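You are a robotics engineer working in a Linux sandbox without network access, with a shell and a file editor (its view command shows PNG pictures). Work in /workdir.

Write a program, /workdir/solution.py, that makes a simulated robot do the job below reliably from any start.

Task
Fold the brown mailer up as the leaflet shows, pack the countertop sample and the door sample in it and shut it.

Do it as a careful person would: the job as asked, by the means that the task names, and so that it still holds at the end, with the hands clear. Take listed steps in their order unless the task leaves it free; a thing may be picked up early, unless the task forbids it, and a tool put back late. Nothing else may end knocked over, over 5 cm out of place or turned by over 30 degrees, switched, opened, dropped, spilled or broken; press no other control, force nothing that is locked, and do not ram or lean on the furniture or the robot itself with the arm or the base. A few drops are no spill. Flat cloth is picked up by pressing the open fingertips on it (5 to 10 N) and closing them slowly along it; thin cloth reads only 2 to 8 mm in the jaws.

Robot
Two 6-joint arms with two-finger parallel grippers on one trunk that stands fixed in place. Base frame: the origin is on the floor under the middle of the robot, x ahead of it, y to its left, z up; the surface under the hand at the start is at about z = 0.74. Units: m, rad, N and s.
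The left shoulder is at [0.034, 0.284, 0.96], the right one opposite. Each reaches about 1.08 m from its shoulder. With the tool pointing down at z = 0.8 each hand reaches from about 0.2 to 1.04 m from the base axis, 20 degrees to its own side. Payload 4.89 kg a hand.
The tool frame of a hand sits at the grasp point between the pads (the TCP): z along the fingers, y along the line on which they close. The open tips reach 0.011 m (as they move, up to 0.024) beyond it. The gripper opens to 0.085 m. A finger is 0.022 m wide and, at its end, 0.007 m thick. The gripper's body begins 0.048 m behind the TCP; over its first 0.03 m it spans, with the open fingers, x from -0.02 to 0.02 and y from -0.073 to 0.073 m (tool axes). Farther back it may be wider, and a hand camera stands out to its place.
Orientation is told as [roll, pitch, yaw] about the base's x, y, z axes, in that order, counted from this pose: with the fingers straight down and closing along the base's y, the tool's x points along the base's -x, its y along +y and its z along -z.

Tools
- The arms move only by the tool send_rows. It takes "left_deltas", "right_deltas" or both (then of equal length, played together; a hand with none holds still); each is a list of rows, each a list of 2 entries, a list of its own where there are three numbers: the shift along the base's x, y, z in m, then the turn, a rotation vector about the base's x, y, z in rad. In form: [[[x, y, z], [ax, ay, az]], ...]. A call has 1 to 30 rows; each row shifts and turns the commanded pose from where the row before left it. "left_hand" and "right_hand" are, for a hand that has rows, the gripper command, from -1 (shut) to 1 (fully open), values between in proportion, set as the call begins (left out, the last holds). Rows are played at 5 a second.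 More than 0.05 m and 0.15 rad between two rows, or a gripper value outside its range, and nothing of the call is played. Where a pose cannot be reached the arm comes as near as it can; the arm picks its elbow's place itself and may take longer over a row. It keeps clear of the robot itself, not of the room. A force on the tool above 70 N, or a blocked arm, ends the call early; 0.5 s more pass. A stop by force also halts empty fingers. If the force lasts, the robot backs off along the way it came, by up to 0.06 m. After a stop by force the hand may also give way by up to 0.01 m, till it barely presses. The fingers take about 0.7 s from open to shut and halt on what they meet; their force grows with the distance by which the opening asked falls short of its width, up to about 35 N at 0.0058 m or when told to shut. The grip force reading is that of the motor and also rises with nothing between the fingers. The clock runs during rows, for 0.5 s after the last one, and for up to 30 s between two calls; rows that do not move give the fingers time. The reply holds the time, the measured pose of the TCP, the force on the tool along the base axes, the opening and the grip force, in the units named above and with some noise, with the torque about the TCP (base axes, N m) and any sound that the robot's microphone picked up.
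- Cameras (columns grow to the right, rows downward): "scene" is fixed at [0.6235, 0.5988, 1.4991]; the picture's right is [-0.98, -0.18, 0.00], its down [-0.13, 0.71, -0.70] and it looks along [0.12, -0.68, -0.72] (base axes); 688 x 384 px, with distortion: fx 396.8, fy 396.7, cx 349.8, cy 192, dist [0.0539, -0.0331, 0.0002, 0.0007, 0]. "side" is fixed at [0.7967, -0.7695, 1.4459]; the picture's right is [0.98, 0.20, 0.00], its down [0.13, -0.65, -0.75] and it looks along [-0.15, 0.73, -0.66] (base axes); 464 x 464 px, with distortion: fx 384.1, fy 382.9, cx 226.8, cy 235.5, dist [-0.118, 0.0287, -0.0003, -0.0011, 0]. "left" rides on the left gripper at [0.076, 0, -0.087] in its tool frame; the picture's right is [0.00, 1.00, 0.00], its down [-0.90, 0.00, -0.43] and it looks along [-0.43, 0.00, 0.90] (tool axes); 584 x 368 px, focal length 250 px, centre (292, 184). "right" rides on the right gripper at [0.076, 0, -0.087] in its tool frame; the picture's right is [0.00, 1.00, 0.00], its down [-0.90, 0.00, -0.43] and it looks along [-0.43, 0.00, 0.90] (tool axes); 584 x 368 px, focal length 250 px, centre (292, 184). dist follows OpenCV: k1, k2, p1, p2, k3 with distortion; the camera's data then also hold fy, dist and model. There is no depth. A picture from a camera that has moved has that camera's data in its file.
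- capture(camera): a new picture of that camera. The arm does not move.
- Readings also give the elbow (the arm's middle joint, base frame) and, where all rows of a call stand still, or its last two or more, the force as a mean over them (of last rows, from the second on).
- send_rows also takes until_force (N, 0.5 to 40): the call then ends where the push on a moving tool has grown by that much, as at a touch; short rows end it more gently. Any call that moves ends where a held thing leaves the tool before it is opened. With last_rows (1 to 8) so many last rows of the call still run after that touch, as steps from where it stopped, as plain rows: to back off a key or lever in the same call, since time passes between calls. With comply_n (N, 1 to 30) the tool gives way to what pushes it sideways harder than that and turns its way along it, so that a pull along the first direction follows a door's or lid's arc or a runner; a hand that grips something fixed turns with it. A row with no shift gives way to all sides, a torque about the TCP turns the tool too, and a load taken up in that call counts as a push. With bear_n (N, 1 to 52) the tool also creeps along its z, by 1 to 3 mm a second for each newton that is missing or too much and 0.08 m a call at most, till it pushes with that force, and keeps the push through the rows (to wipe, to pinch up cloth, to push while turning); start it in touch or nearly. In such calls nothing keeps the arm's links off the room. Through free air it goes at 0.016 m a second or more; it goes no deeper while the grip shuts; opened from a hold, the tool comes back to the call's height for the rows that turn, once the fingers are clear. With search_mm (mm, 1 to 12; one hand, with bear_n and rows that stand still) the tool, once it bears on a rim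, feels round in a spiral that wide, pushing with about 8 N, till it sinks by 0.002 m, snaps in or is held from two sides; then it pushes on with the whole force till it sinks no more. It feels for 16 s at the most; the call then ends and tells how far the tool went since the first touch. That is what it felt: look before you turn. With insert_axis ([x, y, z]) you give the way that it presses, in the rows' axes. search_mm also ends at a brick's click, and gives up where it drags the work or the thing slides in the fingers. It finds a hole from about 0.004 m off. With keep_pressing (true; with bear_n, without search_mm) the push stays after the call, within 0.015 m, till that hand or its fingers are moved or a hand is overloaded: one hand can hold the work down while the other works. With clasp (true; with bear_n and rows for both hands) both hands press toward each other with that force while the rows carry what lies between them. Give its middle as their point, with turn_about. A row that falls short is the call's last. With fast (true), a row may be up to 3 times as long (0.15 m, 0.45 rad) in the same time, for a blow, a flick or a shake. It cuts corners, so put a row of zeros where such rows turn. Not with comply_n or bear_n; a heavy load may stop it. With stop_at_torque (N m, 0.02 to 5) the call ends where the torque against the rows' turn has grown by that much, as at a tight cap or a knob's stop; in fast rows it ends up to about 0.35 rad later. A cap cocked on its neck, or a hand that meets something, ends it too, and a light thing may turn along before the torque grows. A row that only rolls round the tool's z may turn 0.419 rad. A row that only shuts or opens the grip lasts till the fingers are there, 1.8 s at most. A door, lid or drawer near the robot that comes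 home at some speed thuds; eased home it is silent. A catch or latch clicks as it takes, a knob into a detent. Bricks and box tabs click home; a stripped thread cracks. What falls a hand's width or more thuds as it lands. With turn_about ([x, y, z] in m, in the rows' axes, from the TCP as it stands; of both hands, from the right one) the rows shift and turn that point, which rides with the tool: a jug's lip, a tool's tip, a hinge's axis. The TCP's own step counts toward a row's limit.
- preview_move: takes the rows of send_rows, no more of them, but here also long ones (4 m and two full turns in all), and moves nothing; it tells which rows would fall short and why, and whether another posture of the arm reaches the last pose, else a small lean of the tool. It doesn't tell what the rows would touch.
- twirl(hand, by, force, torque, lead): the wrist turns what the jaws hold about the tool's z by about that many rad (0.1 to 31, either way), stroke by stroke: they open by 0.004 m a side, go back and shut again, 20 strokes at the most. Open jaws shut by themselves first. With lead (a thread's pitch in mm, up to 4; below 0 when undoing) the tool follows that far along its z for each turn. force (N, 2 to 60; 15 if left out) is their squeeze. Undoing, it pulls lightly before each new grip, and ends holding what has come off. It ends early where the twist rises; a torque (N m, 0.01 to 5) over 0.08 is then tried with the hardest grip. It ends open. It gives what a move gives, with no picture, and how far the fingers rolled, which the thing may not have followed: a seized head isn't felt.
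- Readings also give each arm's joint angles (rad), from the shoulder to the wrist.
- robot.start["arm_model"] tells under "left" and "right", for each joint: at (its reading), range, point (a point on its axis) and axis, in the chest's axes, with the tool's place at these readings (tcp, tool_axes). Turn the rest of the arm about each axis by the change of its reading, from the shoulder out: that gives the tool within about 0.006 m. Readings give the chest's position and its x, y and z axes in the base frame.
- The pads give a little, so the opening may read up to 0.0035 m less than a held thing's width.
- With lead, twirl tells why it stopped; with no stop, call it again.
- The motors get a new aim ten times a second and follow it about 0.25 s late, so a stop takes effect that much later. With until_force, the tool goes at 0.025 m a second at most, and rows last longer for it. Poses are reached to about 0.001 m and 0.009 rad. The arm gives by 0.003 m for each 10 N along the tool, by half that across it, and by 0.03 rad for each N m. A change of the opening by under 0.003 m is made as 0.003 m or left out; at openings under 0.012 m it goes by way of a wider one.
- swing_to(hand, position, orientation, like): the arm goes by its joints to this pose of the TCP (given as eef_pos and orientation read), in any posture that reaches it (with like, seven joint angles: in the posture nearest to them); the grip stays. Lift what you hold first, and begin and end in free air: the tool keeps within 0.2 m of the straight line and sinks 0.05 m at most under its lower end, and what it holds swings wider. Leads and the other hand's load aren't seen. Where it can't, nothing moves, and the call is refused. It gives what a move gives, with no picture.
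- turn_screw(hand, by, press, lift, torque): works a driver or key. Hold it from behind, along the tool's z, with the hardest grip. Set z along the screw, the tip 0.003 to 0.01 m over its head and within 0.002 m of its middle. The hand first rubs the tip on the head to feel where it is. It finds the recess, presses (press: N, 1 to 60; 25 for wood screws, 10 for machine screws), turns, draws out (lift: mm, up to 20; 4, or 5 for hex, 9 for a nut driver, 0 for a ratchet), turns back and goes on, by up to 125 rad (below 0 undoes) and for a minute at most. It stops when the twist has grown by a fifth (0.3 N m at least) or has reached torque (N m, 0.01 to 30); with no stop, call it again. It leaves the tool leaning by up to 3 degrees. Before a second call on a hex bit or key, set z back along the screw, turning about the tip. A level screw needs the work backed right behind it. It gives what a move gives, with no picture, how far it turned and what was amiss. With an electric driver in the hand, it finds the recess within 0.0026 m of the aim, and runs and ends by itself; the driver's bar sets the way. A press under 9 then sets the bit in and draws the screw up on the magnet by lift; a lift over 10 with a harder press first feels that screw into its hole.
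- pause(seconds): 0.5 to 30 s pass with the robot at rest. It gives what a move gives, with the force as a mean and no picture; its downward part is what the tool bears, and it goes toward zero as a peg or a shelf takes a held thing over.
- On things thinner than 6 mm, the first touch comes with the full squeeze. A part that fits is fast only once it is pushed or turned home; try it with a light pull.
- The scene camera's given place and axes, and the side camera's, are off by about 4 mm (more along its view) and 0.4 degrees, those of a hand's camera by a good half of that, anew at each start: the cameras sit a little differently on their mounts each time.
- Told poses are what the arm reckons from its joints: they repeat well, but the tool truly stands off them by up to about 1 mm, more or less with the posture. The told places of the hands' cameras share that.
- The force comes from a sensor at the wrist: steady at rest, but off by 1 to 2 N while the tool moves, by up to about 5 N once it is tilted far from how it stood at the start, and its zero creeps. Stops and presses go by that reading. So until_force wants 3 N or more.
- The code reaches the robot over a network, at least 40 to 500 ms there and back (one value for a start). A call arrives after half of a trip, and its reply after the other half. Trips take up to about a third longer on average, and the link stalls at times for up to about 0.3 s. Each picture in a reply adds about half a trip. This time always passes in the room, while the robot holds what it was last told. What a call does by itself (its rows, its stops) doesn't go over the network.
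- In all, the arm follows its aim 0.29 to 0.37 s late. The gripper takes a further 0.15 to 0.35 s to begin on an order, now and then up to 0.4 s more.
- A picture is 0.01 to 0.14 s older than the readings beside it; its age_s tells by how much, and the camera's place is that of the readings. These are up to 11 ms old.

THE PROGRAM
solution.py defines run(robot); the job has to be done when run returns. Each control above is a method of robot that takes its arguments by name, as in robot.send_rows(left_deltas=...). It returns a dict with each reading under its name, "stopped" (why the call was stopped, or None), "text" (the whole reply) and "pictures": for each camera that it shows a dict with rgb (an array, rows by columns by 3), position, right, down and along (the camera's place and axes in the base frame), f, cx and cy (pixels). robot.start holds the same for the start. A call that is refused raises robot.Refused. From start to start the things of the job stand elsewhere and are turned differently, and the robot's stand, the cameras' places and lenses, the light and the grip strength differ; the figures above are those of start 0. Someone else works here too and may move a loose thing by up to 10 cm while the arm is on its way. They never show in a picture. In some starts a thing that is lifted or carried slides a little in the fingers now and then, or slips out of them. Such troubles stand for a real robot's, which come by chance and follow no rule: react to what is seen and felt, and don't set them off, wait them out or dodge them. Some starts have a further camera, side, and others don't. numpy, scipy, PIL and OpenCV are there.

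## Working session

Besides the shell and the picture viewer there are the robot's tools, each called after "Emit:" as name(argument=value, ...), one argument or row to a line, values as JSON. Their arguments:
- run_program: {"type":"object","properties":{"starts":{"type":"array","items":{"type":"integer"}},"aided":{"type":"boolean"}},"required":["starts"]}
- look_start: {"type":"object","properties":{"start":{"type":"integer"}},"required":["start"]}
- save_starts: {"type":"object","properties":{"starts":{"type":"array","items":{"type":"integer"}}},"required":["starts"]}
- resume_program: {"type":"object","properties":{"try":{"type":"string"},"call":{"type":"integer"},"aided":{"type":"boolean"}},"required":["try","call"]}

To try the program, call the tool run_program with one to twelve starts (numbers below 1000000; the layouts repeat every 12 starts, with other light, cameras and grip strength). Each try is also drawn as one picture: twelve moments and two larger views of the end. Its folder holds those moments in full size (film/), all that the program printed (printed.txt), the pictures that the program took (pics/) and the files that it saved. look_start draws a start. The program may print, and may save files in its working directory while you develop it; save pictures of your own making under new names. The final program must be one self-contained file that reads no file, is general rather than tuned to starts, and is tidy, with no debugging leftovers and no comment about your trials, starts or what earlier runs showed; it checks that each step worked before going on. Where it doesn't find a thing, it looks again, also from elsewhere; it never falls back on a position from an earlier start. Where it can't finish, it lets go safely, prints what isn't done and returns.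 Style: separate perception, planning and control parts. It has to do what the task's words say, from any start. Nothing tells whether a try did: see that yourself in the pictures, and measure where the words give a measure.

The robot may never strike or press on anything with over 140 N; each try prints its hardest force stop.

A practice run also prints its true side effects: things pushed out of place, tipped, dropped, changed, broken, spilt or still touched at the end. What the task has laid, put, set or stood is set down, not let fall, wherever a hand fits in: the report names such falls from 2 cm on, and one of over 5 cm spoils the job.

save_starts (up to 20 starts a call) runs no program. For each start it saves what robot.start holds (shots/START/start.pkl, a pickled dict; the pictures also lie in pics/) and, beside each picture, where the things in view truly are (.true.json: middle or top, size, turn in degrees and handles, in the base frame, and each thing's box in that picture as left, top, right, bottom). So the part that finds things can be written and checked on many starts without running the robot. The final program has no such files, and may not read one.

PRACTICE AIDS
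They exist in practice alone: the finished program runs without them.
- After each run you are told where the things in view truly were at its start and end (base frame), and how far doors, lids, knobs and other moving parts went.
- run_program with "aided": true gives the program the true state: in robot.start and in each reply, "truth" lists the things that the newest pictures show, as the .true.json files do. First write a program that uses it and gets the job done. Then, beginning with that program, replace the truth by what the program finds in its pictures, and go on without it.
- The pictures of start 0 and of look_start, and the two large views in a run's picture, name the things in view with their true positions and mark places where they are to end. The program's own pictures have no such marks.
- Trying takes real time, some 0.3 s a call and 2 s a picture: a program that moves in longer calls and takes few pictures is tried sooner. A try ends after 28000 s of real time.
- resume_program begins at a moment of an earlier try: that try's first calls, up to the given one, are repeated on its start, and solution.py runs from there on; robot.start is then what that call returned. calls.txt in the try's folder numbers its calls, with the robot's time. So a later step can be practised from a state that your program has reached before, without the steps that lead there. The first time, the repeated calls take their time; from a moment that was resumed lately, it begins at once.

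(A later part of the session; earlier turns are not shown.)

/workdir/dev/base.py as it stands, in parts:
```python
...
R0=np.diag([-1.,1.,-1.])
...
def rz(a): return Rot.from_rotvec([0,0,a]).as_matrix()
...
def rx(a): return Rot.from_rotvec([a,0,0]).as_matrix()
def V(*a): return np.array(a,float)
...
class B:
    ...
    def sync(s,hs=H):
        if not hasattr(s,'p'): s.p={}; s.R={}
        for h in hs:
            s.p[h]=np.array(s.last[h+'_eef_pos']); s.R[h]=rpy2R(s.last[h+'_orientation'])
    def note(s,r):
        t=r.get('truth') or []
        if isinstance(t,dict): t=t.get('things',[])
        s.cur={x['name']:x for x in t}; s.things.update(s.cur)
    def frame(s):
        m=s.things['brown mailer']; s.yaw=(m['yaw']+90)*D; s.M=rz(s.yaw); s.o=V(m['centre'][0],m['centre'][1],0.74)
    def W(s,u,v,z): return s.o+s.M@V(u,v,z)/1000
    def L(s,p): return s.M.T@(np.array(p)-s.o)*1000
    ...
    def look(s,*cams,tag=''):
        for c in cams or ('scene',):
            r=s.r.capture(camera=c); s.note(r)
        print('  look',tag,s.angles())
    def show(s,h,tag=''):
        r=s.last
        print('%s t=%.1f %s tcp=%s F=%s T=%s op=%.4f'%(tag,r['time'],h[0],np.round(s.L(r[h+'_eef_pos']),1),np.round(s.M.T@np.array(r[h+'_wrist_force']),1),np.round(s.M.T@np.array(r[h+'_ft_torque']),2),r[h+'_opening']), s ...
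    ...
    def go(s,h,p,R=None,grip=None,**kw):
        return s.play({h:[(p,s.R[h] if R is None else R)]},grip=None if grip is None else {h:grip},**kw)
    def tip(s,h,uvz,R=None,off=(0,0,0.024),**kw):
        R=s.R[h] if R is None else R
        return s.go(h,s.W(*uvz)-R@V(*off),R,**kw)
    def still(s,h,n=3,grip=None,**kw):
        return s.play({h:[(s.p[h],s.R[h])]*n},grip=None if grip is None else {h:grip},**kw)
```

Emit:
run_program(
  starts=[8],
  aided=true,
)

```text
start 8: the program ran to its end; ended at 35 s after 23 calls; force stops 0; side effects: sample box back is still touched; picture: runs/007_start8/film.png
truly, at the start (base frame, m): brown mailer middle [0.672, 0.061, 0.741], turned -96.0 degrees; countertop sample middle [0.816, -0.162, 0.749], turned 26.0 degrees; brown mailer inside top [0.676, 0.06, 0.743], turned -96.0 degrees; door sample middle [0.698, -0.276, 0.749], turned -50.0 degrees; filter bowl middle [0.69, -0.6, 0.846], turned -90.0 degrees; brown mailer left front ear middle [0.593, 0.192, 0.741], turned to -0.0 degrees (shut 90.0, open 0.0); brown mailer front wall middle [0.579, 0.071, 0.741], turned to 0.0 degrees (shut 90.0, open 0.0); brown mailer left outer wall middle [0.686, 0.191, 0.741], turned to 0.0 degrees (shut 90.0, open 0.0); brown mailer left wall top middle [0.689, 0.227, 0.741], turned to 0.0 degrees (shut 90.0, open 0.0); brown mailer left inner wall middle [0.693, 0.262, 0.741], turned to 0.0 degrees (shut 90.0, open 0.0); brown mailer right front ear middle [0.567, -0.051, 0.741], turned to -0.0 degrees (shut 90.0, open 0.0); brown mailer right inner wall middle [0.651, -0.14, 0.741], turned to 0.0 degrees (shut 90.0, open 0.0); white insert cup middle [0.595, 0.41, 0.773], turned -92.0 degrees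; brown mailer left back ear middle [0.777, 0.173, 0.741], turned to 0.0 degrees (shut 90.0, open 0.0); brown mailer back wall middle [0.766, 0.051, 0.741], turned to -0.0 degrees (shut 90.0, open 0.0); brown mailer right outer wall middle [0.658, -0.07, 0.741], turned to 0.0 degrees (shut 90.0, open 0.0)
truly, at the end (base frame, m): brown mailer middle [0.676, 0.061, 0.742], turned -96.0 degrees; countertop sample middle [0.816, -0.162, 0.749], turned 26.0 degrees; brown mailer inside top [0.68, 0.06, 0.743], turned -96.0 degrees; door sample middle [0.698, -0.276, 0.749], turned -50.0 degrees; brown mailer back wall middle [0.769, 0.051, 0.741], turned to 0.0 degrees (shut 90.0, open 0.0); brown mailer lid middle [0.861, 0.04, 0.741], turned to 0.0 degrees (shut 90.0, open 0.0); brown mailer front wall middle [0.582, 0.071, 0.742], turned to -0.0 degrees (shut 90.0, open 0.0); brown mailer right back ear middle [0.754, -0.071, 0.742], turned to 0.0 degrees (shut 90.0, open 0.0); brown mailer left front ear middle [0.597, 0.193, 0.742], turned to 0.0 degrees (shut 90.0, open 0.0); brown mailer left back ear middle [0.781, 0.172, 0.742], turned to 0.0 degrees (shut 90.0, open 0.0); brown mailer right lid wing middle [0.85, -0.07, 0.742], turned to 0.1 degrees (shut 90.0, open 0.0); brown mailer left lid wing middle [0.874, 0.151, 0.742], turned to 0.0 degrees (shut 90.0, open 0.0); brown mailer right outer wall middle [0.661, -0.069, 0.742], turned to 0.0 degrees (shut 90.0, open 0.0); brown mailer left outer wall middle [0.69, 0.191, 0.742], turned to 0.0 degrees (shut 90.0, open 0.0); brown mailer tuck flap middle [0.949, 0.031, 0.741], turned to -0.0 degrees (shut 90.0, open 0.0); brown mailer right front ear middle [0.57, -0.051, 0.742], turned to 0.0 degrees (shut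 90.0, open 0.0)
truly, parts that move: brown mailer left front ear turns from 90 (shut) to 0 (open) degrees: -0 at the start, -0 to -0 on the way, 0 at the end; brown mailer front wall turns from 90 (shut) to 0 (open) degrees: 0 at the start, 0 to 0 on the way, -0 at the end; brown mailer left outer wall turns from 90 (shut) to 0 (open) degrees: 0 at the start, 0 to 0 on the way, 0 at the end; brown mailer left wall top turns from 90 (shut) to 0 (open) degrees: 0 at the start, 0 to 0 on the way, -0 at the end; brown mailer left inner wall turns from 90 (shut) to 0 (open) degrees: 0 at the start, 0 to 0 on the way, 0 at the end; brown mailer right front ear turns from 90 (shut) to 0 (open) degrees: -0 at the start, -0 to -0 on the way, 0 at the end; brown mailer right inner wall turns from 90 (shut) to 0 (open) degrees: 0 at the start, 0 to 0 on the way, 0 at the end; brown mailer left back ear turns from 90 (shut) to 0 (open) degrees: 0 at the start, 0 to 0 on the way, 0 at the end
```

```bash
cd /workdir; ./lg
```

```text
/workdir/runs/007_start8
  look   | [0.672, 0.061, 0.741] -96.0 t0
STOP stopped in row 1 (right hand): the force on the tool changed by as muc
touch t=5.6 r tcp=[100.5 -10.   13.7] F=[ 0.3 -0.2  1.6] T=[ 0.01  0.06 -0.01] op=0.0851  | [0.672, 0.061, 0.741] -96.0 t0
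press t=7.5 r tcp=[100.6  -9.7  13.2] F=[-5.5 -3.2 18.9] T=[-0.14  0.08  0.02] op=0.0857  | [0.672, 0.061, 0.742] -96.0 t0
 t=9.4 l tcp=[-145.7   29.4  105. ] F=[-0.   0.4  0.8] T=[-0.04 -0.01  0.  ] op=0.0000  | [0.672, 0.061, 0.742] -96.0 t0
 t=10.6 l tcp=[-145.5   29.4   32.6] F=[ 0.1 -0.2  0.6] T=[0.03 0.03 0.  ] op=0.0000  | [0.672, 0.061, 0.742] -96.0 t0
STOP stopped in row 1 (left hand): the force on the tool changed by as much
table t=12.0 l tcp=[-145.2   29.9   23.8] F=[-0.   0.2  0.5] T=[-0.03 -0.02  0.01] op=0.0000  | [0.672, 0.061, 0.741] -96.0 t0
 t=12.9 l tcp=[-145.1   30.    23.8] F=[0.2 0.  0.5] T=[ 0.01 -0.01  0.01] op=0.0000  | [0.672, 0.061, 0.741] -96.0 t0
STOP stopped in row 7 (left hand): the force on the tool changed by as much
edge t=15.0 l tcp=[-135.7   29.9   23.9] F=[0.3 0.4 0.1] T=[-0.06  0.03 -0.02] op=0.0000  | [0.675, 0.061, 0.742] -96.0 t0
pre t=15.9 l tcp=[-135.1   30.5   24.1] F=[ 0.1 -0.1  0.2] T=[ 0.02  0.01 -0.02] op=0.0000  | [0.675, 0.061, 0.742] -96.0 t0
pre t=16.8 l tcp=[-133.8   30.2   23.8] F=[-0.2  0.4  0.4] T=[-0.06  0.01  0.  ] op=0.0000  | [0.675, 0.061, 0.742] -96.0 t0
a=2 t=17.7 l tcp=[-133.7   30.2   25.9] F=[0.4 0.4 0.4] T=[-0.05  0.04 -0.02] op=0.0000  | [0.676, 0.061, 0.742] -96.0 t0
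a=5 t=18.9 l tcp=[-134.    30.2   30. ] F=[-0.   0.3 -0.2] T=[-0.04  0.01 -0.02] op=0.0000  | [0.676, 0.061, 0.742] -96.0 t0
a=10 t=20.0 l tcp=[-132.4   29.8   35. ] F=[ 0.1  0.3 -0.2] T=[-0.03  0.01 -0.03] op=0.0000  | [0.676, 0.061, 0.742] -96.0 t0
a=15 t=21.1 l tcp=[-131.6   30.4   40.5] F=[-0.6  0.  -0.4] T=[ 0.01 -0.08 -0.02] op=0.0000  | [0.676, 0.061, 0.742] -96.0 t0
a=20 t=22.2 l tcp=[-130.1   30.1   46.1] F=[-0.3  0.2 -0.7] T=[-0.02 -0.02  0.01] op=0.0000  | [0.676, 0.061, 0.742] -96.0 t0
a=30 t=23.7 l tcp=[-125.3   30.4   56.1] F=[-0.   0.3 -0.1] T=[-0.05 -0.02 -0.02] op=0.0000  | [0.676, 0.061, 0.742] -96.0 t0
a=45 t=25.6 l tcp=[-114.7   30.4   69. ] F=[ 0.1  0.4 -0.3] T=[-0.05 -0.01 -0.02] op=0.0000  | [0.676, 0.061, 0.742] -96.0 t0
a=60 t=27.6 l tcp=[-102.1   30.4   79.5] F=[-0.3  0.4 -0.2] T=[-0.08 -0.04 -0.02] op=0.0000  | [0.676, 0.061, 0.742] -96.0 t0
  look   | [0.676, 0.061, 0.742] -96.0 t0
released t=29.3 l tcp=[-141.7   30.6   79.8] F=[ 0.5  0.2 -0.1] T=[-0.02  0.07 -0.01] op=0.0000  | [0.676, 0.061, 0.742] -96.0 t0
later t=34.9 l tcp=[-141.9   30.3   79.6] F=[0.3 0.2 0.2] T=[-0.03  0.04 -0.01] op=0.0000  | [0.676, 0.061, 0.742] -96.0 t0
```

```bash
cd /workdir; cat > dev/e3.py <<'E'
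def run(robot):
    b=B(robot); b.frame(); b.look('scene')
    RR=b.M@rx(0*D)@rz(0)@R0
    b.tip('right',(100,-10,60),RR,off=(0,0,.011))
    b.tip('right',(100,-10,8),off=(0,0,.011))
    b.tip('right',(100,-10,-10),off=(0,0,.011),until_force=5); b.show('right','touch')
    for k in range(3):
        b.go('right',b.p['right']+V(0,0,-0.004),step=0.002); b.show('right','press')
    RL=b.M@R0
    b.tip('left',(-145,30,80),RL,grip=-1)
    b.tip('left',(-145,30,8))
    b.tip('left',(-145,30,-10),until_force=4); b.show('left','table')
    b.go('left',b.p['left']+b.M@V(0.007,0,0.0003),step=0.002); b.show('left','edge')
    for k in range(12):
        b.go('left',b.p['left']+b.M@V(0.0015,0,0)); b.show('left','pre'); b.show('right','   ')
        if (b.M.T@b.last['left_wrist_force'])[0]<-5: break
    b.still('left',8); b.show('left','wait')
    p0=b.L(b.p['left'])
    for a in (2,5,10,15,20,30,45,60):
        q=p0+V(64.5*(1-np.cos(a*D)),0,64.5*np.sin(a*D))
        b.go('left',b.W(*q),step=0.003); b.show('left','a=%d'%a)
    b.look('scene')
    b.go('left',b.p['left']+b.M@V(-0.04,0,0),step=0.01); b.show('left','released')
    b.last=robot.pause(seconds=5); b.note(b.last); b.show('left','later')
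E
cat dev/base.py dev/e3.py > solution.py
```

```text
(no output)
```

Emit:
run_program(
  starts=[8],
  aided=true,
)

```text
start 8: the program ran to its end; ended at 49 s after 35 calls; force stops 0; side effects: sample box back is still touched; picture: runs/008_start8/film.png
truly, at the start (base frame, m): brown mailer middle [0.672, 0.061, 0.741], turned -96.0 degrees; countertop sample middle [0.816, -0.162, 0.749], turned 26.0 degrees; brown mailer inside top [0.676, 0.06, 0.743], turned -96.0 degrees; door sample middle [0.698, -0.276, 0.749], turned -50.0 degrees; filter bowl middle [0.69, -0.6, 0.846], turned -90.0 degrees; brown mailer left front ear middle [0.593, 0.192, 0.741], turned to -0.0 degrees (shut 90.0, open 0.0); brown mailer front wall middle [0.579, 0.071, 0.741], turned to 0.0 degrees (shut 90.0, open 0.0); brown mailer left outer wall middle [0.686, 0.191, 0.741], turned to 0.0 degrees (shut 90.0, open 0.0); brown mailer left wall top middle [0.689, 0.227, 0.741], turned to 0.0 degrees (shut 90.0, open 0.0); brown mailer left inner wall middle [0.693, 0.262, 0.741], turned to 0.0 degrees (shut 90.0, open 0.0); brown mailer right front ear middle [0.567, -0.051, 0.741], turned to -0.0 degrees (shut 90.0, open 0.0); brown mailer right inner wall middle [0.651, -0.14, 0.741], turned to 0.0 degrees (shut 90.0, open 0.0); white insert cup middle [0.595, 0.41, 0.773], turned -92.0 degrees; brown mailer left back ear middle [0.777, 0.173, 0.741], turned to 0.0 degrees (shut 90.0, open 0.0); brown mailer back wall middle [0.766, 0.051, 0.741], turned to -0.0 degrees (shut 90.0, open 0.0); brown mailer right outer wall middle [0.658, -0.07, 0.741], turned to 0.0 degrees (shut 90.0, open 0.0)
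truly, at the end (base frame, m): brown mailer middle [0.689, 0.059, 0.741], turned -97.0 degrees; countertop sample middle [0.816, -0.162, 0.749], turned 26.0 degrees; brown mailer inside top [0.693, 0.058, 0.743], turned -97.0 degrees; door sample middle [0.698, -0.276, 0.749], turned -50.0 degrees; brown mailer back wall middle [0.782, 0.047, 0.741], turned to -0.0 degrees (shut 90.0, open 0.0); brown mailer front wall middle [0.596, 0.071, 0.742], turned to 0.7 degrees (shut 90.0, open 0.0); brown mailer lid middle [0.874, 0.035, 0.742], turned to 0.0 degrees (shut 90.0, open 0.0); brown mailer right back ear middle [0.765, -0.074, 0.742], turned to 0.1 degrees (shut 90.0, open 0.0); brown mailer left back ear middle [0.796, 0.169, 0.742], turned to 0.0 degrees (shut 90.0, open 0.0); brown mailer left front ear middle [0.612, 0.192, 0.742], turned to 0.0 degrees (shut 90.0, open 0.0); brown mailer right lid wing middle [0.861, -0.075, 0.742], turned to 0.1 degrees (shut 90.0, open 0.0); brown mailer right outer wall middle [0.672, -0.071, 0.742], turned to 0.0 degrees (shut 90.0, open 0.0); brown mailer left lid wing middle [0.889, 0.146, 0.742], turned to 0.1 degrees (shut 90.0, open 0.0); brown mailer left outer wall middle [0.706, 0.189, 0.742], turned to 0.0 degrees (shut 90.0, open 0.0); brown mailer right front ear middle [0.582, -0.051, 0.742], turned to 0.0 degrees (shut 90.0, open 0.0); brown mailer right wall top middle [0.668, -0.107, 0.742], turned to -0.0 degrees (shut 90.0, open 0.0)
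truly, parts that move: brown mailer left front ear turns from 90 (shut) to 0 (open) degrees: -0 at the start, -0 to -0 on the way, 0 at the end; brown mailer front wall turns from 90 (shut) to 0 (open) degrees: 0 at the start, 0 to 0.7 on the way, 0.7 at the end; brown mailer left outer wall turns from 90 (shut) to 0 (open) degrees: 0 at the start, 0 to 0 on the way, 0 at the end; brown mailer left wall top turns from 90 (shut) to 0 (open) degrees: 0 at the start, 0 to 0 on the way, -0 at the end; brown mailer left inner wall turns from 90 (shut) to 0 (open) degrees: 0 at the start, 0 to 0 on the way, 0 at the end; brown mailer right front ear turns from 90 (shut) to 0 (open) degrees: -0 at the start, -0 to -0 on the way, 0 at the end; brown mailer right inner wall turns from 90 (shut) to 0 (open) degrees: 0 at the start, 0 to 0 on the way, 0 at the end; brown mailer left back ear turns from 90 (shut) to 0 (open) degrees: 0 at the start, 0 to 0 on the way, 0 at the end
```

```bash
cd /workdir; ./lg
```

```text
/workdir/runs/008_start8
  look   | [0.672, 0.061, 0.741] -96.0 t0
STOP stopped in row 1 (right hand): the force on the tool changed by as muc
touch t=7.3 r tcp=[100.4 -10.1  13.6] F=[-0.2 -0.1  1.3] T=[0.02 0.03 0.  ] op=0.0851  | [0.672, 0.061, 0.741] -96.0 t0
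press t=8.7 r tcp=[100.3 -10.   13.4] F=[-1.8 -1.5  8. ] T=[-0.02  0.07 -0.01] op=0.0857  | [0.672, 0.061, 0.742] -96.0 t0
press t=10.0 r tcp=[100.4 -10.   13.2] F=[-4.5 -2.9 16. ] T=[-0.1   0.08  0.  ] op=0.0857  | [0.672, 0.061, 0.742] -96.0 t0
SHORT right 0.011501738998951374 ["right joints allow a turn about the tool's z of: [2.443, -3.491]"]
press t=11.3 r tcp=[100.4  -9.9  13.1] F=[-5.8 -3.8 21.4] T=[-0.12  0.14 -0.01] op=0.0857  | [0.672, 0.061, 0.742] -96.0 t0
STOP stopped in row 1 (left hand): the force on the tool changed by as much
table t=15.9 l tcp=[-145.7   30.6   23.9] F=[0.1 0.1 0.4] T=[0. 0. 0.] op=0.0000  | [0.672, 0.061, 0.741] -96.0 t0
edge t=17.4 l tcp=[-138.7   29.9   24.2] F=[0.1 0.3 0. ] T=[-0.04 -0.   -0.01] op=0.0000  | [0.672, 0.061, 0.741] -96.0 t0
pre t=18.3 l tcp=[-137.2   30.    23.8] F=[-1.5 -0.2  0.8] T=[-0.03 -0.01 -0.03] op=0.0000  | [0.672, 0.061, 0.742] -96.0 t0
    t=18.3 r tcp=[100.6  -9.7  13.6] F=[ 0.2 -0.1  2.8] T=[-0.01  0.02 -0.04] op=0.0851  | [0.672, 0.061, 0.742] -96.0 t0
pre t=19.2 l tcp=[-135.7   29.7   23.7] F=[-3.4  0.4  1.6] T=[ 0.01  0.04 -0.02] op=0.0000  | [0.673, 0.061, 0.742] -96.0 t0
    t=19.2 r tcp=[100.8  -9.8  13.6] F=[ 0.9 -0.5  4.2] T=[ 0.03 -0.01 -0.02] op=0.0851  | [0.673, 0.061, 0.742] -96.0 t0
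pre t=20.2 l tcp=[-134.4   30.1   23.8] F=[-3.6  0.4  0.9] T=[-0.02 -0.02  0.  ] op=0.0000  | [0.675, 0.061, 0.742] -96.0 t0
    t=20.2 r tcp=[100.8  -9.8  13.6] F=[ 0.7 -0.3  3.2] T=[-0.01 -0.    0.01] op=0.0851  | [0.675, 0.061, 0.742] -96.0 t0
pre t=21.1 l tcp=[-133.3   30.    23.8] F=[-3.6  0.8  0.8] T=[-0.04 -0.01 -0.01] op=0.0000  | [0.676, 0.06, 0.742] -96.0 t0
    t=21.1 r tcp=[100.7  -9.8  13.6] F=[1.3 0.2 2.9] T=[-0.05  0.    0.02] op=0.0851  | [0.676, 0.06, 0.742] -96.0 t0
pre t=22.0 l tcp=[-131.4   30.2   23.7] F=[-3.4  0.1  0.5] T=[-0.   -0.07 -0.01] op=0.0000  | [0.678, 0.06, 0.742] -96.0 t0
    t=22.0 r tcp=[100.8  -9.8  13.5] F=[ 1.2 -0.1  3.2] T=[-0.    0.01 -0.01] op=0.0851  | [0.678, 0.06, 0.742] -96.0 t0
pre t=22.9 l tcp=[-129.7   29.7   23.7] F=[-2.5  0.1  0.2] T=[-0.01  0.01 -0.03] op=0.0000  | [0.679, 0.06, 0.742] -96.0 t0
    t=22.9 r tcp=[100.7  -9.7  13.6] F=[ 1.1 -0.1  3. ] T=[-0.01 -0.03 -0.02] op=0.0851  | [0.679, 0.06, 0.742] -96.0 t0
pre t=23.8 l tcp=[-128.1   29.7   24. ] F=[-2.3  0.9  0.3] T=[-0.03  0.06 -0.01] op=0.0000  | [0.681, 0.06, 0.742] -96.0 t0
    t=23.8 r tcp=[100.6  -9.7  13.6] F=[ 1.2 -0.2  3. ] T=[-0.06  0.05  0.01] op=0.0851  | [0.681, 0.06, 0.742] -96.0 t0
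pre t=24.7 l tcp=[-127.4   29.3   24.1] F=[-2.8  0.9  0.5] T=[-0.04  0.04 -0.02] op=0.0000  | [0.682, 0.06, 0.742] -97.0 t0
    t=24.7 r tcp=[100.7  -9.7  13.5] F=[ 0.8 -0.1  3. ] T=[-0.01 -0.05 -0.02] op=0.0851  | [0.682, 0.06, 0.742] -97.0 t0
pre t=25.6 l tcp=[-125.7   29.7   24.1] F=[-2.6  0.3  0.4] T=[-0.    0.03 -0.01] op=0.0000  | [0.683, 0.059, 0.742] -97.0 t0
    t=25.6 r tcp=[100.7  -9.7  13.5] F=[0.9 0.1 3.8] T=[-0.02 -0.03 -0.01] op=0.0851  | [0.683, 0.059, 0.742] -97.0 t0
pre t=26.6 l tcp=[-124.    29.9   24.3] F=[-3.3  0.6  0.9] T=[-0.06 -0.03 -0.01] op=0.0000  | [0.685, 0.059, 0.742] -97.0 t0
    t=26.6 r tcp=[100.7  -9.7  13.5] F=[ 1.1 -0.3  3.6] T=[ 0.    0.   -0.01] op=0.0851  | [0.685, 0.059, 0.742] -97.0 t0
pre t=27.5 l tcp=[-121.7   29.5   24.4] F=[-3.   0.6  0.8] T=[-0.04 -0.04 -0.01] op=0.0000  | [0.687, 0.059, 0.742] -97.0 t0
    t=27.5 r tcp=[100.5  -9.9  13.5] F=[ 0.9 -0.3  3.4] T=[-0.    0.04  0.01] op=0.0851  | [0.687, 0.059, 0.742] -97.0 t0
pre t=28.4 l tcp=[-121.3   29.5   23.6] F=[-2.7  1.   0.4] T=[-0.03  0.02 -0.01] op=0.0000  | [0.688, 0.059, 0.742] -97.0 t0
    t=28.4 r tcp=[100.6  -9.8  13.5] F=[ 1.  -0.6  3.2] T=[ 0.04 -0.01 -0.01] op=0.0851  | [0.688, 0.059, 0.742] -97.0 t0
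wait t=30.7 l tcp=[-121.3   29.5   23.6] F=[-2.9  0.8  0.4] T=[-0.04  0.01 -0.02] op=0.0000  | [0.688, 0.059, 0.742] -97.0 t0
a=2 t=31.6 l tcp=[-120.9   29.8   25.8] F=[-2.5 -0.1 -0.3] T=[ 0.01 -0.04 -0.02] op=0.0000 Bw=1 | [0.688, 0.059, 0.742] -97.0 t1
a=5 t=32.7 l tcp=[-120.6   29.5   28.9] F=[-0.3 -0.1 -0.3] T=[0.05 0.06 0.  ] op=0.0000 Bw=1 | [0.688, 0.059, 0.743] -97.0 t1
a=10 t=33.8 l tcp=[-119.3   29.6   35.1] F=[-1.6 -0.5 -0.2] T=[ 0.04  0.1  -0.01] op=0.0000 Bw=3 Fw=1 | [0.689, 0.059, 0.745] -97.0 t3
a=15 t=35.0 l tcp=[-117.7   29.5   40.6] F=[-0.   0.4 -0.3] T=[-0.06 -0.02 -0.01] op=0.0000 Fw=1 | [0.689, 0.059, 0.741] -97.0 t0
a=20 t=36.2 l tcp=[-116.4   29.    45.6] F=[-0.1  0.4 -0.4] T=[-0.03 -0.03  0.  ] op=0.0000 Fw=1 | [0.689, 0.059, 0.741] -97.0 t0
a=30 t=37.7 l tcp=[-111.6   29.3   55.5] F=[0.  0.7 0. ] T=[-0.11 -0.01 -0.03] op=0.0000 Fw=1 | [0.689, 0.059, 0.742] -97.0 t0
a=45 t=39.6 l tcp=[-101.    29.6   68.8] F=[-0.3  0.4 -0.1] T=[-0.05 -0.06 -0.04] op=0.0000 Fw=1 | [0.689, 0.059, 0.741] -97.0 t0
a=60 t=41.5 l tcp=[-87.9  29.8  79.7] F=[0.1 0.4 0. ] T=[-0.06 -0.02  0.  ] op=0.0000 Fw=1 | [0.689, 0.059, 0.741] -97.0 t0
  look  Fw=1 | [0.689, 0.059, 0.741] -97.0 t0
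released t=43.4 l tcp=[-128.2   29.3   79. ] F=[0.7 0.5 0.2] T=[-0.07  0.07 -0.01] op=0.0000 Fw=1 | [0.689, 0.059, 0.741] -97.0 t0
later t=49.0 l tcp=[-128.1   29.4   79. ] F=[0.6 0.5 0.3] T=[-0.06  0.06  0.  ] op=0.0000 Fw=1 | [0.689, 0.059, 0.741] -97.0 t0
```

```bash
cd /workdir; cat > dev/e3.py <<'E'
def run(robot):
    b=B(robot); b.frame(); b.look('scene')
    RR=b.M@rz(20*D)@R0
    b.tip('right',(38,-35,60),RR,off=(0,0,.011))
    b.tip('right',(38,-35,4),off=(0,0,.011))
    b.still('right',4,bear_n=10); b.show('right','press'); b.sync(['right'])
    for k in range(2):
        b.go('right',b.p['right']+b.M@V(-0.0,-0.015,0),step=0.003,bear_n=10); b.show('right','drag')
    b.still('right',4,bear_n=20,keep_pressing=True); b.show('right','press'); b.sync(['right'])
    b.frame()
    RL=b.M@R0
    b.tip('left',(-145,25,80),RL,grip=-1)
    b.tip('left',(-145,25,8))
    b.tip('left',(-145,25,-10),until_force=4); b.show('left','table')
    b.go('left',b.p['left']+b.M@V(0.007,0,0.0003),step=0.002); b.show('left','edge')
    for k in range(8):
        b.go('left',b.p['left']+b.M@V(0.0015,0,0)); b.show('left','pre')
        if (b.M.T@b.last['left_wrist_force'])[0]<-7: break
    b.still('left',8); b.show('left','wait'); b.show('right','   ')
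    p0=b.L(b.p['left'])
    for a in (2,5,10,15,20,30,45,60):
        q=p0+V(64.5*(1-np.cos(a*D)),0,64.5*np.sin(a*D))
        b.go('left',b.W(*q),step=0.003); b.show('left','a=%d'%a)
    b.look('scene')
    b.tip('left',(-150,25,55),step=0.01); b.show('left','released')
    b.last=robot.pause(seconds=5); b.note(b.last); b.show('left','later')
    b.frame()
    for u,z in ((-74,25),(-74,25),(-62,25),(-45,25),(-30,18)):
        b.tip('left',(-150,25,z),step=0.02)
        b.tip('left',(u,25,z),step=0.008); b.still('left',3); b.show('left','pushed')
        b.tip('left',(-140,25,z),step=0.01); b.still('left',3); b.show('left','released')
    b.last=robot.pause(seconds=20); b.note(b.last); b.show('left','later')
E
cat dev/base.py dev/e3.py > solution.py
```

```text
(no output)
```

Emit:
run_program(
  starts=[8],
  aided=true,
)

```text
start 8: the program ran to its end; ended at 108 s after 52 calls; force stops 0; side effects: sample box is still touched; sample box back is still touched; picture: runs/009_start8/film.png
truly, at the start (base frame, m): brown mailer middle [0.672, 0.061, 0.741], turned -96.0 degrees; countertop sample middle [0.816, -0.162, 0.749], turned 26.0 degrees; brown mailer inside top [0.676, 0.06, 0.743], turned -96.0 degrees; door sample middle [0.698, -0.276, 0.749], turned -50.0 degrees; filter bowl middle [0.69, -0.6, 0.846], turned -90.0 degrees; brown mailer left front ear middle [0.593, 0.192, 0.741], turned to -0.0 degrees (shut 90.0, open 0.0); brown mailer front wall middle [0.579, 0.071, 0.741], turned to 0.0 degrees (shut 90.0, open 0.0); brown mailer left outer wall middle [0.686, 0.191, 0.741], turned to 0.0 degrees (shut 90.0, open 0.0); brown mailer left wall top middle [0.689, 0.227, 0.741], turned to 0.0 degrees (shut 90.0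, open 0.0); brown mailer left inner wall middle [0.693, 0.262, 0.741], turned to 0.0 degrees (shut 90.0, open 0.0); brown mailer right front ear middle [0.567, -0.051, 0.741], turned to -0.0 degrees (shut 90.0, open 0.0); brown mailer right inner wall middle [0.651, -0.14, 0.741], turned to 0.0 degrees (shut 90.0, open 0.0); white insert cup middle [0.595, 0.41, 0.773], turned -92.0 degrees; brown mailer left back ear middle [0.777, 0.173, 0.741], turned to 0.0 degrees (shut 90.0, open 0.0); brown mailer back wall middle [0.766, 0.051, 0.741], turned to -0.0 degrees (shut 90.0, open 0.0); brown mailer right outer wall middle [0.658, -0.07, 0.741], turned to 0.0 degrees (shut 90.0, open 0.0)
truly, at the end (base frame, m): brown mailer middle [0.671, 0.047, 0.741], turned -96.0 degrees; countertop sample middle [0.816, -0.162, 0.749], turned 26.0 degrees; brown mailer inside top [0.675, 0.046, 0.743], turned -96.0 degrees; door sample middle [0.698, -0.276, 0.749], turned -50.0 degrees; brown mailer front wall middle [0.578, 0.056, 0.742], turned to 0.3 degrees (shut 90.0, open 0.0); brown mailer back wall middle [0.765, 0.037, 0.741], turned to 0.0 degrees (shut 90.0, open 0.0); brown mailer right back ear middle [0.75, -0.085, 0.742], turned to 0.0 degrees (shut 90.0, open 0.0); brown mailer right outer wall middle [0.657, -0.084, 0.741], turned to 0.0 degrees (shut 90.0, open 0.0); brown mailer left front ear middle [0.591, 0.178, 0.742], turned to -0.0 degrees (shut 90.0, open 0.0); brown mailer right wall top middle [0.654, -0.119, 0.742], turned to -0.0 degrees (shut 90.0, open 0.0); brown mailer right front ear middle [0.566, -0.065, 0.742], turned to -0.0 degrees (shut 90.0, open 0.0); brown mailer lid middle [0.856, 0.028, 0.742], turned to -0.0 degrees (shut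 90.0, open 0.0); brown mailer right inner wall middle [0.65, -0.154, 0.742], turned to -0.0 degrees (shut 90.0, open 0.0); brown mailer right lid wing middle [0.846, -0.083, 0.741], turned to 0.0 degrees (shut 90.0, open 0.0); brown mailer left outer wall middle [0.684, 0.177, 0.742], turned to 0.0 degrees (shut 90.0, open 0.0); brown mailer left back ear middle [0.776, 0.159, 0.742], turned to 0.0 degrees (shut 90.0, open 0.0)
truly, parts that move: brown mailer left front ear turns from 90 (shut) to 0 (open) degrees: -0 at the start, -0 to -0 on the way, -0 at the end; brown mailer front wall turns from 90 (shut) to 0 (open) degrees: 0 at the start, 0 to 4.3 on the way, 0.3 at the end; brown mailer left outer wall turns from 90 (shut) to 0 (open) degrees: 0 at the start, 0 to 0 on the way, 0 at the end; brown mailer left wall top turns from 90 (shut) to 0 (open) degrees: 0 at the start, 0 to 0 on the way, -0 at the end; brown mailer left inner wall turns from 90 (shut) to 0 (open) degrees: 0 at the start, 0 to 0 on the way, 0 at the end; brown mailer right front ear turns from 90 (shut) to 0 (open) degrees: -0 at the start, -0 to -0 on the way, -0 at the end; brown mailer right inner wall turns from 90 (shut) to 0 (open) degrees: 0 at the start, 0 to 0 on the way, -0 at the end; brown mailer left back ear turns from 90 (shut) to 0 (open) degrees: 0 at the start, 0 to 0.1 on the way, 0 at the end
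```

```bash
cd /workdir; ./lg
```

```text
/workdir/runs/009_start8
  look   | [0.672, 0.061, 0.741] -96.0 t0
press t=7.4 r tcp=[ 38.1 -35.1  13.4] F=[-3.4 -2.  10.8] T=[-0.06 -0.01 -0.01] op=0.0857  | [0.672, 0.061, 0.741] -96.0 t0
drag t=9.1 r tcp=[ 38.3 -47.8  12.9] F=[-1.4  4.6  9.8] T=[ 0.11  0.08 -0.04] op=0.0865  | [0.671, 0.055, 0.741] -96.0 t0
drag t=10.8 r tcp=[ 39.1 -63.6  12.8] F=[-0.9  4.3 10.5] T=[ 0.12  0.07 -0.1 ] op=0.0865  | [0.67, 0.047, 0.741] -96.0 t0
press t=12.4 r tcp=[ 39.1 -63.6  12.7] F=[-2.3  1.8 19. ] T=[ 0.1   0.11 -0.1 ] op=0.0865  | [0.67, 0.047, 0.741] -96.0 t0
STOP stopped in row 1 (left hand): the force on the tool changed by as much
table t=16.8 l tcp=[-145.8   24.8   23.8] F=[0.3 0.1 0.9] T=[-0.03  0.05 -0.01] op=0.0000  | [0.67, 0.047, 0.741] -96.0 t0
edge t=18.3 l tcp=[-138.4   24.7   24.5] F=[-0.4  0.4  0.2] T=[-0.03 -0.06 -0.03] op=0.0000  | [0.67, 0.047, 0.741] -96.0 t0
pre t=19.2 l tcp=[-137.8   24.8   23.9] F=[-2.   0.1  0. ] T=[-0.08 -0.01 -0.02] op=0.0000  | [0.67, 0.047, 0.741] -96.0 t0
pre t=20.2 l tcp=[-137.6   25.1   24. ] F=[-5.6 -0.4  0.6] T=[-0.04  0.07 -0.02] op=0.0000  | [0.67, 0.047, 0.741] -96.0 t0
pre t=21.1 l tcp=[-136.8   25.2   23.9] F=[-7.6  0.9  1. ] T=[-0.01  0.09 -0.01] op=0.0000  | [0.67, 0.047, 0.741] -96.0 t0
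wait t=23.4 l tcp=[-136.7   25.3   23.9] F=[-7.3  1.2  0.9] T=[-0.03  0.11  0.  ] op=0.0000  | [0.671, 0.047, 0.741] -96.0 t0
    t=23.4 r tcp=[ 40.1 -49.4  12.7] F=[-1.4  1.8 20.5] T=[ 0.05  0.11 -0.18] op=0.0865  | [0.671, 0.047, 0.741] -96.0 t0
a=2 t=24.3 l tcp=[-136.4   25.3   25.4] F=[-6.8  1.5 -0.5] T=[-0.01  0.11 -0.01] op=0.0000 Fw=1 | [0.671, 0.047, 0.741] -96.0 t0
a=5 t=25.4 l tcp=[-136.3   25.1   28.9] F=[-6.8  1.5 -1.9] T=[ 0.01  0.1  -0.03] op=0.0000 Fw=4 | [0.671, 0.047, 0.741] -96.0 t0
a=10 t=26.5 l tcp=[-132.7   25.3   35.8] F=[-0.1  0.4 -0.6] T=[-0.07 -0.04 -0.01] op=0.0000  | [0.671, 0.047, 0.741] -96.0 t0
a=15 t=27.6 l tcp=[-132.4   25.    40.2] F=[-0.1  0.5 -0.2] T=[-0.07 -0.02 -0.01] op=0.0000  | [0.671, 0.047, 0.741] -96.0 t0
a=20 t=28.8 l tcp=[-129.9   24.2   45.9] F=[ 0.3  0.4 -0.1] T=[-0.05  0.03 -0.02] op=0.0000  | [0.671, 0.047, 0.741] -96.0 t0
a=30 t=30.3 l tcp=[-124.8   25.2   56.4] F=[-0.   0.4 -0.4] T=[-0.04  0.01 -0.01] op=0.0000  | [0.671, 0.047, 0.741] -96.0 t0
a=45 t=32.2 l tcp=[-115.5   24.5   69.4] F=[-0.2  0.5 -0.7] T=[-0.07 -0.03 -0.03] op=0.0000  | [0.671, 0.047, 0.741] -96.0 t0
a=60 t=34.2 l tcp=[-101.5   24.8   79.8] F=[-0.4  0.5 -0.4] T=[-0.06 -0.06 -0.02] op=0.0000  | [0.671, 0.047, 0.741] -96.0 t0
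  look   | [0.671, 0.047, 0.741] -96.0 t0
released t=36.0 l tcp=[-149.6   25.2   78.6] F=[ 0.9  0.7 -0.1] T=[-0.07  0.12  0.  ] op=0.0000  | [0.671, 0.047, 0.741] -96.0 t0
later t=41.7 l tcp=[-149.8   25.3   78.9] F=[1.1 0.5 0.2] T=[-0.05  0.14 -0.01] op=0.0000  | [0.671, 0.047, 0.741] -96.0 t0
pushed t=46.9 l tcp=[-73.1  25.7  48.4] F=[-0.3  0.6  0.1] T=[-0.08 -0.05 -0.02] op=0.0000  | [0.671, 0.047, 0.741] -96.0 t0
released t=50.3 l tcp=[-139.3   25.1   48.7] F=[0.5 0.6 0.2] T=[-0.05  0.07 -0.02] op=0.0000  | [0.671, 0.047, 0.741] -96.0 t0
pushed t=55.2 l tcp=[-73.1  24.9  48.8] F=[-0.1  0.4  0.2] T=[-0.04 -0.02 -0.03] op=0.0000  | [0.671, 0.047, 0.741] -96.0 t0
released t=58.7 l tcp=[-139.1   25.    48.7] F=[0.2 0.4 0.2] T=[-0.05  0.    0.  ] op=0.0000  | [0.671, 0.047, 0.741] -96.0 t0
pushed t=64.0 l tcp=[-60.9  25.4  48.7] F=[-0.1  0.4  0.2] T=[-0.06 -0.05 -0.03] op=0.0000  | [0.671, 0.047, 0.741] -96.0 t0
released t=67.7 l tcp=[-138.9   24.5   48.6] F=[0.7 0.6 0.4] T=[-0.08  0.1  -0.01] op=0.0000  | [0.671, 0.047, 0.741] -96.0 t0
pushed t=73.4 l tcp=[-43.6  25.   49. ] F=[-0.   0.2  0.4] T=[-0.02 -0.03  0.03] op=0.0000  | [0.671, 0.047, 0.741] -96.0 t0
released t=77.5 l tcp=[-137.6   24.9   48.6] F=[0.4 0.2 0. ] T=[-0.03  0.05 -0.02] op=0.0000  | [0.671, 0.047, 0.741] -96.0 t0
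pushed t=83.4 l tcp=[-27.3  25.   41.9] F=[0.2 0.3 0.1] T=[-0.02  0.01  0.  ] op=0.0000  | [0.671, 0.047, 0.741] -96.0 t0
released t=87.8 l tcp=[-136.9   24.6   42. ] F=[0.6 0.7 0.4] T=[-0.07  0.1  -0.04] op=0.0000  | [0.671, 0.047, 0.741] -96.0 t0
later t=108.4 l tcp=[-136.9   24.6   42. ] F=[0.5 0.6 0.3] T=[-0.06  0.07 -0.03] op=0.0000  | [0.671, 0.047, 0.741] -96.0 t0
```

```bash
cd /workdir; cat > dev/e3.py <<'E'
def run(robot):
    b=B(robot); b.frame(); b.look('scene')
    RR=b.M@rz(20*D)@R0
    b.tip('right',(30,-35,60),RR,off=(0,0,.011))
    b.tip('right',(30,-35,4),off=(0,0,.011))
    b.still('right',8,bear_n=45,keep_pressing=True); b.show('right','press'); b.sync(['right'])
    RL=b.M@R0
    for N in (16,24):
        b.frame()
        b.tip('left',(-145,20,80),RL,grip=-1)
        b.tip('left',(-145,20,8))
        b.tip('left',(-145,20,-10),until_force=4); b.show('left','table')
        b.go('left',b.p['left']+b.M@V(0.011,0,0),step=0.002); b.show('left','edge')
        for k in range(10):
            b.go('left',b.p['left']+b.M@V(0.002,0,0)); b.show('left','pre')
            if (b.M.T@b.last['left_wrist_force'])[0]<-N: break
        b.show('right','   ')
        p0=b.L(b.p['left']); ex=p0[0]-b.L(b.last['left_eef_pos'])[0]
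        for a in (4,8,12,16,20,30,45,60):
            q=p0+V((64.5-ex)*(1-np.cos(a*D)),0,(64.5-ex)*np.sin(a*D))
            b.go('left',b.W(*q),step=0.005); b.show('left','a=%d'%a)
        if b.things['brown mailer front wall']['now']>30: break
    else: return
    b.look('scene')
    b.tip('left',(-150,25,55),step=0.01); b.show('left','released')
    b.last=robot.pause(seconds=5); b.note(b.last); b.show('left','later')
    b.frame()
    for u,z in ((-74,25),(-74,25),(-62,25),(-45,25),(-30,18)):
        b.tip('left',(-150,25,z),step=0.02)
        b.tip('left',(u,25,z),step=0.008); b.still('left',3); b.show('left','pushed')
        b.tip('left',(-140,25,z),step=0.01); b.still('left',3); b.show('left','released')
    b.last=robot.pause(seconds=20); b.note(b.last); b.show('left','later')
E
cat dev/base.py dev/e3.py > solution.py
```

```text
(no output)
```

Emit:
run_program(
  starts=[8],
  aided=true,
)

```text
start 8: the program ran to its end; ended at 121 s after 64 calls; force stops 1, the hardest at 70 N; side effects: sample box is still touched; picture: runs/010_start8/film.png
truly, at the start (base frame, m): brown mailer middle [0.672, 0.061, 0.741], turned -96.0 degrees; countertop sample middle [0.816, -0.162, 0.749], turned 26.0 degrees; brown mailer inside top [0.676, 0.06, 0.743], turned -96.0 degrees; door sample middle [0.698, -0.276, 0.749], turned -50.0 degrees; filter bowl middle [0.69, -0.6, 0.846], turned -90.0 degrees; brown mailer left front ear middle [0.593, 0.192, 0.741], turned to -0.0 degrees (shut 90.0, open 0.0); brown mailer front wall middle [0.579, 0.071, 0.741], turned to 0.0 degrees (shut 90.0, open 0.0); brown mailer left outer wall middle [0.686, 0.191, 0.741], turned to 0.0 degrees (shut 90.0, open 0.0); brown mailer left wall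 top middle [0.689, 0.227, 0.741], turned to 0.0 degrees (shut 90.0, open 0.0); brown mailer left inner wall middle [0.693, 0.262, 0.741], turned to 0.0 degrees (shut 90.0, open 0.0); brown mailer right front ear middle [0.567, -0.051, 0.741], turned to -0.0 degrees (shut 90.0, open 0.0); brown mailer right inner wall middle [0.651, -0.14, 0.741], turned to 0.0 degrees (shut 90.0, open 0.0); white insert cup middle [0.595, 0.41, 0.773], turned -92.0 degrees; brown mailer left back ear middle [0.777, 0.173, 0.741], turned to 0.0 degrees (shut 90.0, open 0.0); brown mailer back wall middle [0.766, 0.051, 0.741], turned to -0.0 degrees (shut 90.0, open 0.0); brown mailer right outer wall middle [0.658, -0.07, 0.741], turned to 0.0 degrees (shut 90.0, open 0.0)
truly, at the end (base frame, m): brown mailer middle [0.686, 0.063, 0.741], turned -101.0 degrees; countertop sample middle [0.816, -0.162, 0.749], turned 26.0 degrees; brown mailer inside top [0.69, 0.062, 0.743], turned -101.0 degrees; door sample middle [0.698, -0.276, 0.749], turned -50.0 degrees; brown mailer back wall middle [0.779, 0.045, 0.742], turned to 0.2 degrees (shut 90.0, open 0.0); brown mailer front wall middle [0.619, 0.075, 0.773], turned to 76.7 degrees (shut 90.0, open 0.0); brown mailer right outer wall middle [0.663, -0.066, 0.742], turned to 0.4 degrees (shut 90.0, open 0.0); brown mailer right back ear middle [0.755, -0.075, 0.742], turned to 0.1 degrees (shut 90.0, open 0.0); brown mailer right front ear middle [0.596, -0.045, 0.772], turned to -2.1 degrees (shut 90.0, open 0.0); brown mailer left front ear middle [0.64, 0.196, 0.772], turned to -2.1 degrees (shut 90.0, open 0.0); brown mailer right wall top middle [0.656, -0.101, 0.742], turned to -0.0 degrees (shut 90.0, open 0.0); brown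 mailer lid middle [0.87, 0.029, 0.742], turned to -0.3 degrees (shut 90.0, open 0.0); brown mailer left outer wall middle [0.71, 0.191, 0.742], turned to 0.5 degrees (shut 90.0, open 0.0); brown mailer right inner wall middle [0.65, -0.136, 0.742], turned to -0.0 degrees (shut 90.0, open 0.0); brown mailer left back ear middle [0.8, 0.166, 0.742], turned to 0.5 degrees (shut 90.0, open 0.0); brown mailer right lid wing middle [0.85, -0.081, 0.742], turned to 0.0 degrees (shut 90.0, open 0.0)
truly, parts that move: brown mailer left front ear turns from 90 (shut) to 0 (open) degrees: -0 at the start, -8.7 to -0 on the way, -2.1 at the end; brown mailer front wall turns from 90 (shut) to 0 (open) degrees: 0 at the start, 0 to 138 on the way, 76.7 at the end; brown mailer left outer wall turns from 90 (shut) to 0 (open) degrees: 0 at the start, 0 to 0.5 on the way, 0.5 at the end; brown mailer left wall top turns from 90 (shut) to 0 (open) degrees: 0 at the start, -0.3 to 0 on the way, -0.3 at the end; brown mailer left inner wall turns from 90 (shut) to 0 (open) degrees: 0 at the start, 0 to 0 on the way, 0 at the end; brown mailer right front ear turns from 90 (shut) to 0 (open) degrees: -0 at the start, -8.7 to -0 on the way, -2.1 at the end; brown mailer right inner wall turns from 90 (shut) to 0 (open) degrees: 0 at the start, 0 to 0 on the way, -0 at the end; brown mailer left back ear turns from 90 (shut) to 0 (open) degrees: 0 at the start, 0 to 0.5 on the way, 0.5 at the end
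```

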